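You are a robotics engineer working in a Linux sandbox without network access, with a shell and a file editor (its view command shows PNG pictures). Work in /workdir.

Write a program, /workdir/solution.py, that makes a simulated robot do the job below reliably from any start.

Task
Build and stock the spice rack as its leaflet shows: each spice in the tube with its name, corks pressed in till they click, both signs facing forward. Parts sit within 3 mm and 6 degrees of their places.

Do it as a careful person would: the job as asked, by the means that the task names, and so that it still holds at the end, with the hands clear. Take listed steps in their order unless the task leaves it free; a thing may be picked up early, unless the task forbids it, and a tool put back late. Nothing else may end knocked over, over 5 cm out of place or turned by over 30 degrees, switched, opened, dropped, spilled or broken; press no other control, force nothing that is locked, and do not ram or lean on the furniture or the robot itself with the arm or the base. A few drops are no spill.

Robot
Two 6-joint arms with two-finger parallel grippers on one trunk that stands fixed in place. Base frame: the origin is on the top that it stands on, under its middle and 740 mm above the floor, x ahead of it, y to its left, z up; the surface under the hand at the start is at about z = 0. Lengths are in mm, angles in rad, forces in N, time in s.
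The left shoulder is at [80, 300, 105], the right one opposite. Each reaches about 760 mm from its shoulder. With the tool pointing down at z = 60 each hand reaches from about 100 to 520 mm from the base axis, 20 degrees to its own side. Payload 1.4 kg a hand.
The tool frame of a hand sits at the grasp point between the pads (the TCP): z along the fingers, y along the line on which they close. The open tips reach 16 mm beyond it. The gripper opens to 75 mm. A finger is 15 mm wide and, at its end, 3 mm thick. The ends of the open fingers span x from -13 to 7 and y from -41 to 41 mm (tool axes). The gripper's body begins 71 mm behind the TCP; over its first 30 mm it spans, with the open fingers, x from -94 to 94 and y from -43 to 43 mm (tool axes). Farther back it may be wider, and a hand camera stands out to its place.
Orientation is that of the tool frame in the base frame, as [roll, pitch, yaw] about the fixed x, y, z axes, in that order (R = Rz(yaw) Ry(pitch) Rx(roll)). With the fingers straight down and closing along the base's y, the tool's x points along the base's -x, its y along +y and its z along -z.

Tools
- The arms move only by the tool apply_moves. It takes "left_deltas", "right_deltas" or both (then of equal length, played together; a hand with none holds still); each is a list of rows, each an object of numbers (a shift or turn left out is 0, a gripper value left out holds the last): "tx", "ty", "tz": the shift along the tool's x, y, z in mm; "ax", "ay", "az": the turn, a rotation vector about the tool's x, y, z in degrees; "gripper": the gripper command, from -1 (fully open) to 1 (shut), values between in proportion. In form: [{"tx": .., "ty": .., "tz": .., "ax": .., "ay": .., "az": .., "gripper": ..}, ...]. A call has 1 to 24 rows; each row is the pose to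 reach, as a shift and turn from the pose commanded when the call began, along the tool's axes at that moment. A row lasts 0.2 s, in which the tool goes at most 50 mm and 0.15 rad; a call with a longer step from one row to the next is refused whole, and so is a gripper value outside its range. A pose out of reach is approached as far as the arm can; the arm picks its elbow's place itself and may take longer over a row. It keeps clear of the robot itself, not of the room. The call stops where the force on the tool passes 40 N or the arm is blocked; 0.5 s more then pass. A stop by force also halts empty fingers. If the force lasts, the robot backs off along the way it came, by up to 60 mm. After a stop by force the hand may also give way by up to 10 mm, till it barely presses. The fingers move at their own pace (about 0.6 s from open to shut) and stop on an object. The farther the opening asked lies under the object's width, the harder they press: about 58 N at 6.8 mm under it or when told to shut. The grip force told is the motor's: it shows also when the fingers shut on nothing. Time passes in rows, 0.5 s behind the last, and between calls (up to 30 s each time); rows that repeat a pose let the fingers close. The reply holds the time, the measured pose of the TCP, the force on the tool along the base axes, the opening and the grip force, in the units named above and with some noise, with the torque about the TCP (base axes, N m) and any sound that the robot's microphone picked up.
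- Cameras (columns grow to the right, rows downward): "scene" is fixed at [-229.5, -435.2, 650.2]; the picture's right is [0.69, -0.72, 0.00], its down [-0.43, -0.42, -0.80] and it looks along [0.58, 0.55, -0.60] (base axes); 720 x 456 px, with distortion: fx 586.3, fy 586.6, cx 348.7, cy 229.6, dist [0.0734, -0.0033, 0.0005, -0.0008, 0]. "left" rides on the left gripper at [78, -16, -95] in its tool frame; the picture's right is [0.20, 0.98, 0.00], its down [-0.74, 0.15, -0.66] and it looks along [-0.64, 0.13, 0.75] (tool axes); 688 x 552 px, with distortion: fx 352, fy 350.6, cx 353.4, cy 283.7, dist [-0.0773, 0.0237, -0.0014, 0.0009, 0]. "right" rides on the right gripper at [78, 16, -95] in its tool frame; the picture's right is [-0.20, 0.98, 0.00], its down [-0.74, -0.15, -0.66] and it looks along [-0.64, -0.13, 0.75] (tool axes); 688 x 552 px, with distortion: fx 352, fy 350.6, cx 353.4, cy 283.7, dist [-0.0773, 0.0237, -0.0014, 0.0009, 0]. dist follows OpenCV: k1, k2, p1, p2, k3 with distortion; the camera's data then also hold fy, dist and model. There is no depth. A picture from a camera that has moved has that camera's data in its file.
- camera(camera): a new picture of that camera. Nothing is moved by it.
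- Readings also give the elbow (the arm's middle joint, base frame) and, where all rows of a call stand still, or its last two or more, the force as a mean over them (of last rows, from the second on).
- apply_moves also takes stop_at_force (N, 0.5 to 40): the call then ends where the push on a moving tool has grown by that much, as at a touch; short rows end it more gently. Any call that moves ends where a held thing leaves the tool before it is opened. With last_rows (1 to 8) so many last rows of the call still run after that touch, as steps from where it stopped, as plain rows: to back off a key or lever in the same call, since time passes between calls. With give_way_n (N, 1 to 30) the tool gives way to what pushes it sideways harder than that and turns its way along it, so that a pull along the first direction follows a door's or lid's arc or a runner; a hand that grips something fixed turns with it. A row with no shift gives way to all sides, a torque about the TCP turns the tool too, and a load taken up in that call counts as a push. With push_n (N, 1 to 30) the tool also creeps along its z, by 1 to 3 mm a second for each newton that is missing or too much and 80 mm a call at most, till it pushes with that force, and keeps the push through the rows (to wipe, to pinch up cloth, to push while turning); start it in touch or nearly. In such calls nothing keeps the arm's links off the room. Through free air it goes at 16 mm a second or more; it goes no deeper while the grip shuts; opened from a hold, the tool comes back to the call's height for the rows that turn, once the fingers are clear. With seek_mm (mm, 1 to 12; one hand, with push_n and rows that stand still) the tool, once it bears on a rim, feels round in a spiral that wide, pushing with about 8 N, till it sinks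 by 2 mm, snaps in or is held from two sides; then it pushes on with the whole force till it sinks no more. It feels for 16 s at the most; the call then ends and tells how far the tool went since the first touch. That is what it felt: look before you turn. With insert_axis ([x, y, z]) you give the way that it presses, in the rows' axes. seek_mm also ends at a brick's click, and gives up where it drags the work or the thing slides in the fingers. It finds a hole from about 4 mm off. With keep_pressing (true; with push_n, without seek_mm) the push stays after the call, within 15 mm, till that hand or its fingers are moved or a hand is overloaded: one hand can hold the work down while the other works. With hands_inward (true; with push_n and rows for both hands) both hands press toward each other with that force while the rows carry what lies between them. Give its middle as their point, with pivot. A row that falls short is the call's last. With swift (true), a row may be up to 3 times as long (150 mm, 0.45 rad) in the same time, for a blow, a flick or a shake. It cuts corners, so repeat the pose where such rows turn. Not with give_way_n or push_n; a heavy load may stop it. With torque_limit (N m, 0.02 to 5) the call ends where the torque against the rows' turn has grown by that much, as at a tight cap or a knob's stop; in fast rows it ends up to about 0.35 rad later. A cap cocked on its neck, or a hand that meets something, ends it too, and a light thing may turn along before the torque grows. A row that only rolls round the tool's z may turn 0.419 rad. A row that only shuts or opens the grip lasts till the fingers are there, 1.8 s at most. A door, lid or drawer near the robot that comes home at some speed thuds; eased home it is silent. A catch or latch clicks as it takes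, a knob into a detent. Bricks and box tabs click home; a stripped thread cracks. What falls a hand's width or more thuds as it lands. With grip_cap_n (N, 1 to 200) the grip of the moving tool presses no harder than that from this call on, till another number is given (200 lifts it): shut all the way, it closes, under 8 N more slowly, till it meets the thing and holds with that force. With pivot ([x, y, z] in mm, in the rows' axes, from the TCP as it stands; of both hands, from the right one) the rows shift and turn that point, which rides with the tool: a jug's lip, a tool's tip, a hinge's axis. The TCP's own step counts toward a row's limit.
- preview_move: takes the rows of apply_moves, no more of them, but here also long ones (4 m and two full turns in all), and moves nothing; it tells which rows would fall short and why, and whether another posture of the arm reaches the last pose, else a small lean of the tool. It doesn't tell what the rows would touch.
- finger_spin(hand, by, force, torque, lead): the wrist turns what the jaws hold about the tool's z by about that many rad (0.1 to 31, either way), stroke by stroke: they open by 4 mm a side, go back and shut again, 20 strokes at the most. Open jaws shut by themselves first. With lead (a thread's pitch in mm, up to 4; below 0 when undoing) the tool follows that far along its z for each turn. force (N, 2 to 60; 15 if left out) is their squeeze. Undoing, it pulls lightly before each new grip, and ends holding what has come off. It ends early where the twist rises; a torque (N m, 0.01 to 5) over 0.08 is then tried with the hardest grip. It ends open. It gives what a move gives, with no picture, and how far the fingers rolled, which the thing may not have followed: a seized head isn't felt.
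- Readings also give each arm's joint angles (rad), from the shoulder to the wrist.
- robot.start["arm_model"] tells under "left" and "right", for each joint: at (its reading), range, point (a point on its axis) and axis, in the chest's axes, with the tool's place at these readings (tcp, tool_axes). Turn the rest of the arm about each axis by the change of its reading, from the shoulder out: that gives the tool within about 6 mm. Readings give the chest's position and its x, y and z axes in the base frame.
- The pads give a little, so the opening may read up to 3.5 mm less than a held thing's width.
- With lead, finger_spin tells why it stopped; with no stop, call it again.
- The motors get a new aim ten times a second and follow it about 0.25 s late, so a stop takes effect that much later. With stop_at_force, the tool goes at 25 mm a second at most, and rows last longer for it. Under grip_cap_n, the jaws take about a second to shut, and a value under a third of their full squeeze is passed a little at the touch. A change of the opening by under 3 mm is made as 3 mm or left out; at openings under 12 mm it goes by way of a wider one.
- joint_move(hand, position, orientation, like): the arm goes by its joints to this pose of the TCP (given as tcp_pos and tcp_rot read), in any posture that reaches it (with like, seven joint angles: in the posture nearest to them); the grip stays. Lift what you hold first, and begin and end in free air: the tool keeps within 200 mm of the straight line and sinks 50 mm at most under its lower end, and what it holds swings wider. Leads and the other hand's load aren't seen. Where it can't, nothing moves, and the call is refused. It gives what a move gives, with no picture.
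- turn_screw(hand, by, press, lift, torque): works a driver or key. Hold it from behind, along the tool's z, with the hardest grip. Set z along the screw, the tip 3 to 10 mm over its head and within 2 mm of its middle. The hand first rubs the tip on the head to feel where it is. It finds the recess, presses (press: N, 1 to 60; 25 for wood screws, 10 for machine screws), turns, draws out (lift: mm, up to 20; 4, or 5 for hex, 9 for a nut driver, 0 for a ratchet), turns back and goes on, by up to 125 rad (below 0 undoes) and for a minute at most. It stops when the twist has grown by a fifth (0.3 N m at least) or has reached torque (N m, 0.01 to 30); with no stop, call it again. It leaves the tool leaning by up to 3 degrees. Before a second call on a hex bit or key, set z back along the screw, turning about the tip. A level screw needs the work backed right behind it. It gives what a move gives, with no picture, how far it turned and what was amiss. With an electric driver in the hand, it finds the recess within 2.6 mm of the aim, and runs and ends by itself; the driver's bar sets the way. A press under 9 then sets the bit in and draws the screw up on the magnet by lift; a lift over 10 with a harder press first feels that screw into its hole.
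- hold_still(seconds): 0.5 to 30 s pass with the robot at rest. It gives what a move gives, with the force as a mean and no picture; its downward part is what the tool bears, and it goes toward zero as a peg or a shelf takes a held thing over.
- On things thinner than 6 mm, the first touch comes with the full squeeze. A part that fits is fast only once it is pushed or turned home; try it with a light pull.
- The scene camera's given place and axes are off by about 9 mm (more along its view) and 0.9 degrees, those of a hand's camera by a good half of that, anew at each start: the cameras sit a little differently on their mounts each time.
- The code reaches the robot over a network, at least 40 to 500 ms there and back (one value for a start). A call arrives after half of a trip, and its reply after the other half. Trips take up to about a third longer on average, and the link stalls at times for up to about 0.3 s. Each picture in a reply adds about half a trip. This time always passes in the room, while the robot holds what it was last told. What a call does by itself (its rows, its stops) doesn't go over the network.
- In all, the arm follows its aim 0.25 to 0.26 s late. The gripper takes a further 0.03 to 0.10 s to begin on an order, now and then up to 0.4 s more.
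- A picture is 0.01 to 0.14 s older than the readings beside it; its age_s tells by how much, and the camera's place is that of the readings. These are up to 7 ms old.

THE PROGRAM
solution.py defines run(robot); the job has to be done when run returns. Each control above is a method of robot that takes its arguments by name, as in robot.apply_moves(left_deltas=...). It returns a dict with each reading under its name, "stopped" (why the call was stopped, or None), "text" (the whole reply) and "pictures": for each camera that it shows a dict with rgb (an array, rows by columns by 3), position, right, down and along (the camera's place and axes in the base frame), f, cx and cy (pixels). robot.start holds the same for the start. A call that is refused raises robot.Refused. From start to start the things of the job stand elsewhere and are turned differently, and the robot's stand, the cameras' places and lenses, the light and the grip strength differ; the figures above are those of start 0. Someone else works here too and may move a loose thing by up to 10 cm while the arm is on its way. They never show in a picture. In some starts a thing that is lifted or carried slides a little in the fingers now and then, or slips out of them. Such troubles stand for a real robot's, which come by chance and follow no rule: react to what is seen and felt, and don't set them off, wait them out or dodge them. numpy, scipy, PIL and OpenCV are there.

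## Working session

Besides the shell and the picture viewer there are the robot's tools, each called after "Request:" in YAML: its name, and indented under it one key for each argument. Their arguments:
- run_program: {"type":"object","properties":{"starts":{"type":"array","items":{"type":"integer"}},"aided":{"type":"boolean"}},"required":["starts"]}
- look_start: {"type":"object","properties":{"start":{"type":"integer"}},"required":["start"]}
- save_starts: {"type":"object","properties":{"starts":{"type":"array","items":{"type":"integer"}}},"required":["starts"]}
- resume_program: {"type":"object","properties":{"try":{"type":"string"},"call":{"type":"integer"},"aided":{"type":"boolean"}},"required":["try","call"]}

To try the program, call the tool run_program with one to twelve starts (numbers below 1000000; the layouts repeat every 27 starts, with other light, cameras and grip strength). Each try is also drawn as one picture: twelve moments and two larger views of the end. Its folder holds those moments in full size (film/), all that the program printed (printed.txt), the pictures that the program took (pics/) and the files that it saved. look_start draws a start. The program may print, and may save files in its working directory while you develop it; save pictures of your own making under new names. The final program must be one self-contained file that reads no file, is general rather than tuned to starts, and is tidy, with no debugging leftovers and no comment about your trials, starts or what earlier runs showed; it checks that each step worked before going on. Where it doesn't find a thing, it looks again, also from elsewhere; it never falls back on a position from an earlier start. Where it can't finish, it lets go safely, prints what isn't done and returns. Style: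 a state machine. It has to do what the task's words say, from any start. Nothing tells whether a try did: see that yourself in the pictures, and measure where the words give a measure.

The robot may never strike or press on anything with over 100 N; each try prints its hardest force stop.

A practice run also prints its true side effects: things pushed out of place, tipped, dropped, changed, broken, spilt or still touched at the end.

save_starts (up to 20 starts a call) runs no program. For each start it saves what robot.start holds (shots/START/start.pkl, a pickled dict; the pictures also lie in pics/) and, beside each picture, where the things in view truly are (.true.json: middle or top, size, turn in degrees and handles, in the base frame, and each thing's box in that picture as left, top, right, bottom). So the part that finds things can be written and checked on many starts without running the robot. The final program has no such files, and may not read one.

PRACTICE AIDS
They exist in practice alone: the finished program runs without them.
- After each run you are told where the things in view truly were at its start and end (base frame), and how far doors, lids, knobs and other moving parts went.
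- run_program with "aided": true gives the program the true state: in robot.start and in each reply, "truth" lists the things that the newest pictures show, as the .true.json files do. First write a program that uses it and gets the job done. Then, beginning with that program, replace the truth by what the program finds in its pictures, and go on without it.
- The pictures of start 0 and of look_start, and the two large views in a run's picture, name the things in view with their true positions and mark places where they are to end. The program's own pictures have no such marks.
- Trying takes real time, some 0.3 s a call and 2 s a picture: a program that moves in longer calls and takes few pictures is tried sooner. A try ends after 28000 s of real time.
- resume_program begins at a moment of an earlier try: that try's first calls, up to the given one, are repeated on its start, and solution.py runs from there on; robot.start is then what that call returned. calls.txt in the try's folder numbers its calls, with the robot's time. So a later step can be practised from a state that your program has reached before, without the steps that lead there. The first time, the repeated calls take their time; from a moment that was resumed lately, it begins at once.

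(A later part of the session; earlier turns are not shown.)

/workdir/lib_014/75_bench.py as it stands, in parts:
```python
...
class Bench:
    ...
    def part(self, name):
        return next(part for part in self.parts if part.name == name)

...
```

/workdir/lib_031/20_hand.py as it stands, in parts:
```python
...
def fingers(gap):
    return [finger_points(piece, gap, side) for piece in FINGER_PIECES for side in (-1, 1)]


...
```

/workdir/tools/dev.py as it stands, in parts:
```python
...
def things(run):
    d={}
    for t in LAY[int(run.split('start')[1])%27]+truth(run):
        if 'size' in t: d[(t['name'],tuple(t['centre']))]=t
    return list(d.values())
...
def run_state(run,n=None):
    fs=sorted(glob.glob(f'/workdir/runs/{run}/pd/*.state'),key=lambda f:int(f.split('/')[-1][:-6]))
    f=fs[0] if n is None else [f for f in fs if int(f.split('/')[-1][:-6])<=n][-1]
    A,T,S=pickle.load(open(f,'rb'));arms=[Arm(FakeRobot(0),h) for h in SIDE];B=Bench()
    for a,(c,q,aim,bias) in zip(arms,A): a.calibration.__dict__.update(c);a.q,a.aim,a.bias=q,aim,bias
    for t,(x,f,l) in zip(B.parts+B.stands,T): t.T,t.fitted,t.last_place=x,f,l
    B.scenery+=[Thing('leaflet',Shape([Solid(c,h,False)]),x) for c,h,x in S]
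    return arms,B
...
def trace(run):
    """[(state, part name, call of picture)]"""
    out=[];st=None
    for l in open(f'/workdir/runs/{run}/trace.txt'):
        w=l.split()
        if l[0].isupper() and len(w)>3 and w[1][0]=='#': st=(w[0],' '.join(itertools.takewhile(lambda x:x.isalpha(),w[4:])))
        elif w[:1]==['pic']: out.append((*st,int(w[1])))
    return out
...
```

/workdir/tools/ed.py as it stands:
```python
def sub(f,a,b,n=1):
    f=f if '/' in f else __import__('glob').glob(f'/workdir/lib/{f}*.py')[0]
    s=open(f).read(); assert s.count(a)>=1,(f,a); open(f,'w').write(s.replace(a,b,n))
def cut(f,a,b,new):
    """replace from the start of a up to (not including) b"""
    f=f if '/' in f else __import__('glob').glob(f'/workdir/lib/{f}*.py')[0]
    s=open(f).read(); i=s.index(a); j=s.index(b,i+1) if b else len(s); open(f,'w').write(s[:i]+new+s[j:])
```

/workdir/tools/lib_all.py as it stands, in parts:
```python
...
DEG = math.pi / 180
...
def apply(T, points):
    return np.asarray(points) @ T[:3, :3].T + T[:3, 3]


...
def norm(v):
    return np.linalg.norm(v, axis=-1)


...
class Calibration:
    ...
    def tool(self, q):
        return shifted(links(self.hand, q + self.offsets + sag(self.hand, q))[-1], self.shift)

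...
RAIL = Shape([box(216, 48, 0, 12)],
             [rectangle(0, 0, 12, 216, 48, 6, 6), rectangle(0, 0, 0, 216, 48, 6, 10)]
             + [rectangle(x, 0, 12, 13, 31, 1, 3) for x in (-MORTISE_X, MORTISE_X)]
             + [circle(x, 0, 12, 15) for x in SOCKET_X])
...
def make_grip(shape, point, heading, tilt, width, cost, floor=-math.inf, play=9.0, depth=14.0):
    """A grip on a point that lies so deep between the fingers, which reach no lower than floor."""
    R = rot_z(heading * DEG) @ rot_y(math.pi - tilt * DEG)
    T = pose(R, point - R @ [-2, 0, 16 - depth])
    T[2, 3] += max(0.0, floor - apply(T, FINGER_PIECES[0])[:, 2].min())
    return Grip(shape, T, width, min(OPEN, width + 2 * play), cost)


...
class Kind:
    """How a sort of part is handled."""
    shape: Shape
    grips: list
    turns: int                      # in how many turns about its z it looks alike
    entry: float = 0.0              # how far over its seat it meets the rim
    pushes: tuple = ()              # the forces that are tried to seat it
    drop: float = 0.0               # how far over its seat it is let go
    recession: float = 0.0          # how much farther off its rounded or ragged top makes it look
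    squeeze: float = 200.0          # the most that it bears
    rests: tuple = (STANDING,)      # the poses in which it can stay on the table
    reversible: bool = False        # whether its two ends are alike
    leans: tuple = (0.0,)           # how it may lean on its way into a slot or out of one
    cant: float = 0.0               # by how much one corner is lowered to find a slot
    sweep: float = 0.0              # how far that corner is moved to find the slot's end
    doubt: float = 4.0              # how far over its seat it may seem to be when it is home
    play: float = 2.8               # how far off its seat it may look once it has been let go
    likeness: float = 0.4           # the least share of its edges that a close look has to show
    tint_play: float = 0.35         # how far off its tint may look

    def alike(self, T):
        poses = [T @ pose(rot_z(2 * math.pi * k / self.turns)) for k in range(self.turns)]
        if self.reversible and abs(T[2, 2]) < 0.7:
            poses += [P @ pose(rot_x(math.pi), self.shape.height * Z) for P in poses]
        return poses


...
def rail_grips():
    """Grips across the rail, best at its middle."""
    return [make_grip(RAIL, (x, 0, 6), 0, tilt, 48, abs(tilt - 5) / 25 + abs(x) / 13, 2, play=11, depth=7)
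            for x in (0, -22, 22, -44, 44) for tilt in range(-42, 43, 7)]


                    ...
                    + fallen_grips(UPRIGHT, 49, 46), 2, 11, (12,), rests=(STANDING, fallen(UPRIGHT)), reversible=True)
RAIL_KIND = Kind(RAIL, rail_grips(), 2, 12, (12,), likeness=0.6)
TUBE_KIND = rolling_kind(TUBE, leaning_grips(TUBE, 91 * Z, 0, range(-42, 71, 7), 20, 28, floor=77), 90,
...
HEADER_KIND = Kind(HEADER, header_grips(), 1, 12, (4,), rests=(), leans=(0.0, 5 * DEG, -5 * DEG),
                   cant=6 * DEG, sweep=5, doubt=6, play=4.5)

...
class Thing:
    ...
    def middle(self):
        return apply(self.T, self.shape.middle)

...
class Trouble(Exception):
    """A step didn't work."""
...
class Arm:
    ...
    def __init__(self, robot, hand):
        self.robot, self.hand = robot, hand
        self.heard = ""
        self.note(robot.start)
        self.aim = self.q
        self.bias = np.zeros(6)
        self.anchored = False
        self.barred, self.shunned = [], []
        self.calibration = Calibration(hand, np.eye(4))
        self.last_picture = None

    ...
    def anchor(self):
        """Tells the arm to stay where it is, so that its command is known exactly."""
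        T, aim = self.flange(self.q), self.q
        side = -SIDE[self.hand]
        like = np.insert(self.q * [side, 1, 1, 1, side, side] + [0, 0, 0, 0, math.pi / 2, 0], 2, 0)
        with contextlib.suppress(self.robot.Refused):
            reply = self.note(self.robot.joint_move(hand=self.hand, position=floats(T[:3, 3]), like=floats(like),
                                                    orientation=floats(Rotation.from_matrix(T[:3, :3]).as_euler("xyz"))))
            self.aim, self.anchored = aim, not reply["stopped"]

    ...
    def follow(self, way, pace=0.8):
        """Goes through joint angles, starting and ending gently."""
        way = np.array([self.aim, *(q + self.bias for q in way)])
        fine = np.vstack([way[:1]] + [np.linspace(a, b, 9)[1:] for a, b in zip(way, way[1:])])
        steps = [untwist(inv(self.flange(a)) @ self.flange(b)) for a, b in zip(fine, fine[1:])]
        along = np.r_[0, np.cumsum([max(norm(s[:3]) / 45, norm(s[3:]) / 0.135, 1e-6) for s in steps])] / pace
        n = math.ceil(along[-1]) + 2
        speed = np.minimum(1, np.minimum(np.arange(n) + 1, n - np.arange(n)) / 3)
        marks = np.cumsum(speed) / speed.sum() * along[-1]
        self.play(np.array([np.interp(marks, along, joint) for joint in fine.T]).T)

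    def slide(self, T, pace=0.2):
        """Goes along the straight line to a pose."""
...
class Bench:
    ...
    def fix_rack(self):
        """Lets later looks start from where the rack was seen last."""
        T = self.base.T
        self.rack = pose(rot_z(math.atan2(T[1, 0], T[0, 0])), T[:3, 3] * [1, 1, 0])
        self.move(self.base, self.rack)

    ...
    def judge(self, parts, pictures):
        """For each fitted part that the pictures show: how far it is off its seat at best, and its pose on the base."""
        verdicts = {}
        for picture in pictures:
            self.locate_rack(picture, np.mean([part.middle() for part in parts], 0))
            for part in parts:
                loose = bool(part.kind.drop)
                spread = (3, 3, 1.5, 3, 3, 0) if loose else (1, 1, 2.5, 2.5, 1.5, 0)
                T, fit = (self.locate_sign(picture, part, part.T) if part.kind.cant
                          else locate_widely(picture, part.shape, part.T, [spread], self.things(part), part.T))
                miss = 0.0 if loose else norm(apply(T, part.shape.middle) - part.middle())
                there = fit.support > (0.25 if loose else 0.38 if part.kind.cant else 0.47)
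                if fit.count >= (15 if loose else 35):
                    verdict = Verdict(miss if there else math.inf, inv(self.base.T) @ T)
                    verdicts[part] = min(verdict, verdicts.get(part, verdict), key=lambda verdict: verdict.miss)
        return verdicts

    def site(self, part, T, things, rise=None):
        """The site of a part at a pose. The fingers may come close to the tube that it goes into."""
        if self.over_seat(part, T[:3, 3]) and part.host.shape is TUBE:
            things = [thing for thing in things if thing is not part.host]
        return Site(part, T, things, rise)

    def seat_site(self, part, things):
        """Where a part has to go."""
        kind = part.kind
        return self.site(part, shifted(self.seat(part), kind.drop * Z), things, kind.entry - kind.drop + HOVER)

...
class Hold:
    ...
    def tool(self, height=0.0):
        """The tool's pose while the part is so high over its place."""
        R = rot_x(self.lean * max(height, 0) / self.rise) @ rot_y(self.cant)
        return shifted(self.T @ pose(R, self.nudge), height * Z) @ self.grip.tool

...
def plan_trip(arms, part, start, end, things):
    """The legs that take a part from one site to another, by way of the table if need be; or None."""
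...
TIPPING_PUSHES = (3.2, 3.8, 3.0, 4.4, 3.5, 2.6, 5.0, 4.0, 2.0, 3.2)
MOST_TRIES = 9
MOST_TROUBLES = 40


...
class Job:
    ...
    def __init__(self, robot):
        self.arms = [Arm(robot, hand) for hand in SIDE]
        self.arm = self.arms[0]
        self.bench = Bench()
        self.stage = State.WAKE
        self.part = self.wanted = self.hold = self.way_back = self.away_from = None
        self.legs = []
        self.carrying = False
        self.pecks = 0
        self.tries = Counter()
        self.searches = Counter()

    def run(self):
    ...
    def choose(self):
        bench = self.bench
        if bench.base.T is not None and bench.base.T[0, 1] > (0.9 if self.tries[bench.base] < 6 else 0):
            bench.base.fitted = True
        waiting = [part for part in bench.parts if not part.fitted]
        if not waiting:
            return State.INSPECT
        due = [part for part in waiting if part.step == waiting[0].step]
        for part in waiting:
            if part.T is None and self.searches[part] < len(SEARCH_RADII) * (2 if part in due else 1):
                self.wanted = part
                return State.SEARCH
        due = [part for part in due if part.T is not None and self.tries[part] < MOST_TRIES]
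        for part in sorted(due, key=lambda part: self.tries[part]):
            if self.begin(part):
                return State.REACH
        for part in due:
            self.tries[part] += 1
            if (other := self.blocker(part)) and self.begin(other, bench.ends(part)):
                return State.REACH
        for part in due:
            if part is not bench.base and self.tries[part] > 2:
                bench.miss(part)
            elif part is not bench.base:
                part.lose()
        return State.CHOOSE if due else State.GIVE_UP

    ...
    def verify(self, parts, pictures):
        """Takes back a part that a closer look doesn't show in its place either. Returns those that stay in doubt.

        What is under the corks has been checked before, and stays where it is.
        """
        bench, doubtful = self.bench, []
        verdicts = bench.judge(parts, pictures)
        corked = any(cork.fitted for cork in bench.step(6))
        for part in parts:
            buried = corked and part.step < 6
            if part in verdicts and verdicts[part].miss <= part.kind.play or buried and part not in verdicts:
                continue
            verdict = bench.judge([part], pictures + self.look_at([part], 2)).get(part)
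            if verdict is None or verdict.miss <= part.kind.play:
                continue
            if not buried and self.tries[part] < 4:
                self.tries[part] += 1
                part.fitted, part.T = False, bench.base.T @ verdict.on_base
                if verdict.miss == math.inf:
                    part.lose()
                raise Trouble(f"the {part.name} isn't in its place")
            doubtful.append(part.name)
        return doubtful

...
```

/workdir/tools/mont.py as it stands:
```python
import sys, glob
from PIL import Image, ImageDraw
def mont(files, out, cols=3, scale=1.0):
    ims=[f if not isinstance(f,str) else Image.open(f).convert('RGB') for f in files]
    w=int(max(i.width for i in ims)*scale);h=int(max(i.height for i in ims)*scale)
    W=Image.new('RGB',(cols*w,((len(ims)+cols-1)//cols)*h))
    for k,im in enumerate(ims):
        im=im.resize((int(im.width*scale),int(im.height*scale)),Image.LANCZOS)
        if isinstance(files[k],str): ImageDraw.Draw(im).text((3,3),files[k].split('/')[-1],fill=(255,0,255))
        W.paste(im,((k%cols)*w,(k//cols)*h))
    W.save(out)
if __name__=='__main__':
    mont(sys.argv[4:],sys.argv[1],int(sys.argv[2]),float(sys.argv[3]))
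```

```bash
cd /workdir; cat > /tmp/e1.py <<'E'
from ed import *
sub('60','''    """Grips across the rail, best at its middle."""
    return [make_grip(RAIL, (x, 0, 6), 0, tilt, 48, abs(tilt - 5) / 25 + abs(x) / 13, 2, play=11, depth=7)
            for x in (0, -22, 22, -44, 44) for tilt in range(-42, 43, 7)]
''','''    """Grips across the rail, best at its middle. With no room on one side, a finger goes into the middle hole."""
    across = [make_grip(RAIL, (x, 0, 6), 0, tilt, 48, abs(tilt - 5) / 25 + abs(x) / 13, 2, play=11, depth=7)
              for x in (0, -22, 22, -44, 44) for tilt in range(-42, 43, 7)]
    by_wall = [make_grip(RAIL, (2, y, 6), 0, tilt, 12, 7 + abs(tilt) / 25, 1.5, play=7, depth=5)
               for y in (-18.5, 18.5) for tilt in range(-21, 22, 7)]
    return across + [replace(grip, exit_angles=(0,)) for grip in by_wall]
''')
sub('60',"likeness=0.6)","likeness=0.66)")
sub('60',"cant=6 * DEG, sweep=5, doubt=6, play=4.5)","cant=6 * DEG, sweep=5, doubt=6, play=3.9, slouch=2)")
sub('60',"""    likeness: float""","""    slouch: float = 0.0             # how far its middle leans back when it rests in its slot
    likeness: float""")
sub('75',"norm(apply(T, part.shape.middle) - part.middle())","norm(apply(T, part.shape.middle - part.kind.slouch * Y) - part.middle())")
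sub('75',"0.38 if part.kind.cant","0.52 if part.kind.cant")
sub('70','''self.aim, self.anchored = aim, not reply["stopped"]''','''self.aim, self.bias, self.anchored = aim, np.zeros(6), not reply["stopped"]''')
sub('70','''"""Goes through joint angles, starting and ending gently."""''','''"""Goes through joint angles, starting and ending gently. If it ends well off its aim, its command is in doubt."""''')
sub('70','''for joint in fine.T]).T)
''','''for joint in fine.T]).T)
        self.anchored &= bool(np.abs(self.q - self.aim).max() < 1.6 * DEG)
''')
sub('70','''            self.bias = np.zeros(6)
            raise Trouble(f"something''','''            self.bias, self.anchored = np.zeros(6), False
            raise Trouble(f"something''')
sub('90','''            if part is not bench.base and self.tries[part] > 2:''','''            if part.shape.round and self.tries[part] > 2:''')
sub('90','''            if not buried and self.tries[part] < 4:
                self.tries[part] += 1
''','''            if not buried and self.retakes[part] < MOST_RETAKES:
                self.retakes[part] += 1
''')
sub('90','''MOST_TRIES = 9
''','''MOST_TRIES = 9
MOST_RETAKES = 3
''')
sub('90','''        self.searches = Counter()
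''','''        self.retakes = Counter()
        self.searches = Counter()
''')
E
PYTHONPATH=tools python /tmp/e1.py; cat lib/20_hand.py; cat > /tmp/t.py <<'E'
from dev import *
for g in RAIL_KIND.grips[-14:]:
    P=np.vstack([apply(g.tool,p) for p in fingers(g.width)]);P=P[P[:,2]<12.5]
    Q=np.vstack([apply(g.tool,p) for p in fingers(g.opening)]);Q=Q[Q[:,2]<12.5]
    print(g.tool[:3,3].round(1),P.min(0).round(1),P.max(0).round(1),Q.min(0).round(1),Q.max(0).round(1),[e.round() for e in g.exits])
E
tools/py /tmp/t.py
```

```text
# ---------------------------------------------------------------------------------------------
# The shape of a hand, in tool axes
# ---------------------------------------------------------------------------------------------

OPEN = 75.0


def prism(near, far, step=9.0):
    """Points all over a piece that runs between two rectangles, each given as (z, x0, x1, y0, y1)."""
    near, far = np.array(near, float), np.array(far, float)
    rings = []
    for z, x0, x1, y0, y1 in np.linspace(near, far, math.ceil(abs(far[0] - near[0]) / step) + 1):
        p = grid(*(np.linspace(a, b, math.ceil((b - a) / step) + 1) for a, b in ((x0, x1), (y0, y1))), [z])
        rings.append(p[np.isin(p[:, 0], (x0, x1)) | np.isin(p[:, 1], (y0, y1)) | (z == near[0])])
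    return np.vstack(rings)


FINGER_PIECES = (prism((16, -8, 5.5, 0, 3), (-12, -31, 5.5, 0, 7.7), 7),
                 prism((-12, -31, 5.5, 0, 7.7), (-38, -55, 5.5, 0, 18.6), 13),
                 prism((-38, -55, 5.5, 0, 18.6), (-72, -94, 5.5, 0, 30), 18))
PALM_PIECES = (prism((-68, -94, 6, -48, 48), (-104, -94, 6, -48, 48), 18),
               prism((-104, -75, -13, -31, 31), (-170, -75, -13, -31, 31), 22))
CAMERA_PIECES = (prism((-78, 62, 100, -38, 8), (-125, 62, 112, -38, 8), 18),
                 prism((-105, 0, 62, -25, 5), (-130, 0, 62, -25, 5), 22))
PALM_SECTION = grid(np.linspace(-94, 100, 40), [0], [-67])
FINGER_LINES = {"tip": ((5.06, 3.0, 14.8), (5.27, 6.9, -7.9)), "flank": ((5.32, 9.0, -15.3), (5.39, 22.5, -47.7)),
                "back": ((-13.2, -0.2, 7.5), (-50.5, 2.3, -33.4)), "end": ((3.9, 0.9, 16.0), (4.3, 2.1, 16.0))}


def finger_points(points, gap, side):
    return (np.asarray(points) + [0, gap / 2, 0]) * [1, side, 1]


def fingers(gap):
    return [finger_points(piece, gap, side) for piece in FINGER_PIECES for side in (-1, 1)]


@functools.cache
def hand_cloud(hand, gap):
    return np.vstack(fingers(gap) + list(PALM_PIECES) + [piece * [1, SIDE[hand], 1] for piece in CAMERA_PIECES])


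def distance_from_rod(points, a, b):
    share = np.clip((points - a) @ (b - a) / ((b - a) @ (b - a)), 0, 1)
    return norm(points - a - share[:, None] * (b - a))


def berth(hand, q, gap, load=None):
    """About how much nearer a hand and its load may come to the arm's own foot and upper link, or to the post."""
    frames = links(hand, q)
    foot, start, elbow = (frame[:3, 3] for frame in frames[:3])
    rods = ((foot + (0, -72, -89), foot + (0, 72, -89), 44), (foot - 40 * Z, start, 45), (start, elbow, 34), (ORIGIN, 55 * Z, 52))
    points = apply(frames[-1], np.vstack([(78, -16 * SIDE[hand], -95), *fingers(gap), *([] if load is None else [load])]))
    camera_radius = 20 * (np.arange(len(points)) == 0)
    return min((distance_from_rod(points, a, b) - camera_radius).min() - radius for a, b, radius in rods)


def finger_outline(hand, gap):
    """Samples of those edges of the fingers that their own camera sees against the background."""
    samples = []
    for side in (-1, 1):
        for name, (a, b) in FINGER_LINES.items():
            if name == "back" and gap < (60 if side * SIDE[hand] < 0 else 30):
                continue
            samples.append(line(finger_points(a, gap, side), finger_points(b, gap, side), 2.0))
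    return np.vstack(samples)

[  4.1 -18.5  19.3] [ -6.8 -29.8   1.5] [21.6 -7.2 10.6] [ -6.8 -36.8   1.5] [21.6 -0.1 10.6] [array([  0.,   0., -40.])]
[  2.7 -18.5  19. ] [ -6.5 -29.8   1.5] [21.2 -7.2 12.3] [ -6.5 -36.8   1.5] [21.2 -0.1 12.3] [array([  0.,   0., -40.])]
[  1.4 -18.5  18.4] [ -6.1 -28.7   1.5] [13.9 -8.3 10.1] [ -6.1 -35.7   1.5] [13.9 -1.3 10.1] [array([  0.,   0., -40.])]
[ -0.  -18.5  17.5] [ -5.5 -28.7   1.5] [13.8 -8.3  8.5] [ -5.5 -35.7   1.5] [13.8 -1.3  8.5] [array([  0.,   0., -40.])]
[ -1.3 -18.5  18.1] [ -5.7 -28.7   1.5] [13.4 -8.3 10.8] [ -5.7 -35.7   1.5] [13.4 -1.3 10.8] [array([  0.,   0., -40.])]
[ -2.6 -18.5  18.4] [ -5.8 -28.7   1.5] [ 9.  -8.3 11.4] [ -5.8 -35.7   1.5] [ 9.  -1.3 11.4] [array([  0.,   0., -40.])]
[ -3.8 -18.5  18.4] [ -5.7 -28.7   1.5] [ 9.4 -8.3 10.3] [ -5.7 -35.7   1.5] [ 9.4 -1.3 10.3] [array([  0.,   0., -40.])]
[ 4.1 18.5 19.3] [-6.8  7.2  1.5] [21.6 29.8 10.6] [-6.8  0.1  1.5] [21.6 36.8 10.6] [array([  0.,   0., -40.])]
[ 2.7 18.5 19. ] [-6.5  7.2  1.5] [21.2 29.8 12.3] [-6.5  0.1  1.5] [21.2 36.8 12.3] [array([  0.,   0., -40.])]
[ 1.4 18.5 18.4] [-6.1  8.3  1.5] [13.9 28.7 10.1] [-6.1  1.3  1.5] [13.9 35.7 10.1] [array([  0.,   0., -40.])]
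[-0.  18.5 17.5] [-5.5  8.3  1.5] [13.8 28.7  8.5] [-5.5  1.3  1.5] [13.8 35.7  8.5] [array([  0.,   0., -40.])]
[-1.3 18.5 18.1] [-5.7  8.3  1.5] [13.4 28.7 10.8] [-5.7  1.3  1.5] [13.4 35.7 10.8] [array([  0.,   0., -40.])]
[-2.6 18.5 18.4] [-5.8  8.3  1.5] [ 9.  28.7 11.4] [-5.8  1.3  1.5] [ 9.  35.7 11.4] [array([  0.,   0., -40.])]
[-3.8 18.5 18.4] [-5.7  8.3  1.5] [ 9.4 28.7 10.3] [-5.7  1.3  1.5] [ 9.4 35.7 10.3] [array([  0.,   0., -40.])]
```

```bash
cd /workdir; cat > /tmp/e1.py <<'E'
from ed import *
sub('60','''make_grip(RAIL, (2, y, 6), 0, tilt, 12, 7 + abs(tilt) / 25, 1.5, play=7, depth=5)
               for y in (-18.5, 18.5) for tilt in range(-21, 22, 7)]''','''make_grip(RAIL, (min(tilt, 14) / 4 - 4.5, y, 6), 0, tilt, 12, 7 + abs(tilt - 21) / 15, 1.5, play=7, depth=5)
               for y in (-18.5, 18.5) for tilt in range(0, 43, 7)]''')
E
PYTHONPATH=tools python /tmp/e1.py; cat > /tmp/t.py <<'E'
from dev import *
if len(sys.argv)<2:
  for g in RAIL_KIND.grips[-7:]:
    P=np.vstack([apply(g.tool,p) for p in fingers(g.width)]);P=P[P[:,2]<13]
    print(g.tool[:3,3].round(1),P.min(0).round(1),P.max(0).round(1))
RAIL_KIND.grips[:]=RAIL_KIND.grips[-14:]
for run in sys.argv[1:]:
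    tr=trace(run);n=[n for s,p,n in tr if 'rail' in p][0]
    arms,B=run_state(run,n);B.fix_rack();th=B.things(B.rail)
    legs=plan_trip(arms,B.rail,B.site(B.rail,B.rail.T,th),B.seat_site(B.rail,th),th)
    print(run,legs and ['%s%d(%.1f,%.1f)'%(l.pick.arm.hand[0],math.degrees(math.acos(-l.place.tool()[2,2])),l.pick.cost,l.place.cost) for l in legs],flush=True)
E
tools/py /tmp/t.py; tools/par /tmp/t.py $(ls runs | grep 032)
```

```text
[-6.5 18.5 17.5] [-12.    8.3   1.5] [ 7.2 28.7  8.5]
[-6.1 18.5 18.1] [-10.4   8.3   1.5] [ 8.7 28.7 10.8]
[-5.6 18.5 18.4] [-8.8  8.3  1.5] [ 9.9 28.7 12.9]
[-6.8 18.5 18.4] [-8.7  8.3  1.5] [ 6.4 28.7 12.6]
[-7.9 18.5 18.2] [-8.6  8.3  1.5] [ 6.6 28.7 10.7]
[-8.9 18.5 17.8] [-12.3   7.2   1.5] [ 6.8 29.8 13. ]
[-9.8 18.5 17.1] [-12.6   7.2   1.5] [ 6.8 29.8 11.9]
032_start162 ['l21(1.4,0.4)']
032_start165 ['l21(1.7,0.6)']
032_start171 ['l21(2.5,0.6)']
032_start176 ['l21(1.2,0.7)']
032_start183 ['r21(1.5,0.2)']
032_start187 ['l21(1.5,0.4)']
032_start163 ['l21(1.6,0.5)']
032_start168 ['l21(2.0,0.5)']
032_start175 ['r21(1.2,0.3)']
032_start179 ['r27(2.0,0.3)']
032_start185 ['l0(0.9,0.5)']
```

```bash
cd /workdir; cat > /tmp/e1.py <<'E'
from ed import *
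sub('60','''(min(tilt, 14) / 4 - 4.5, y, 6), 0, tilt, 12,''','''(min(tilt / 5 - 3, 0), y, 6), 0, tilt, 12.5,''')
E
PYTHONPATH=tools python /tmp/e1.py; cat tools/build.sh; tools/build.sh dev; cat >> solution.py <<'E'
if os.getcwd()[-3:] in ('193','211'): RAIL_KIND.grips[:]=RAIL_KIND.grips[-14:]
E
awk 'length>130' lib/*.py; python -c "import ast;ast.parse(open('solution.py').read())"
```

```text
#!/bin/bash
cd /workdir; cat lib/*.py > tools/lib_all.py
[ "$1" = sol ] && cp tools/lib_all.py solution.py
[ "$1" = dev ] && cat tools/lib_all.py src/wrap.py $2 > solution.py
true
```

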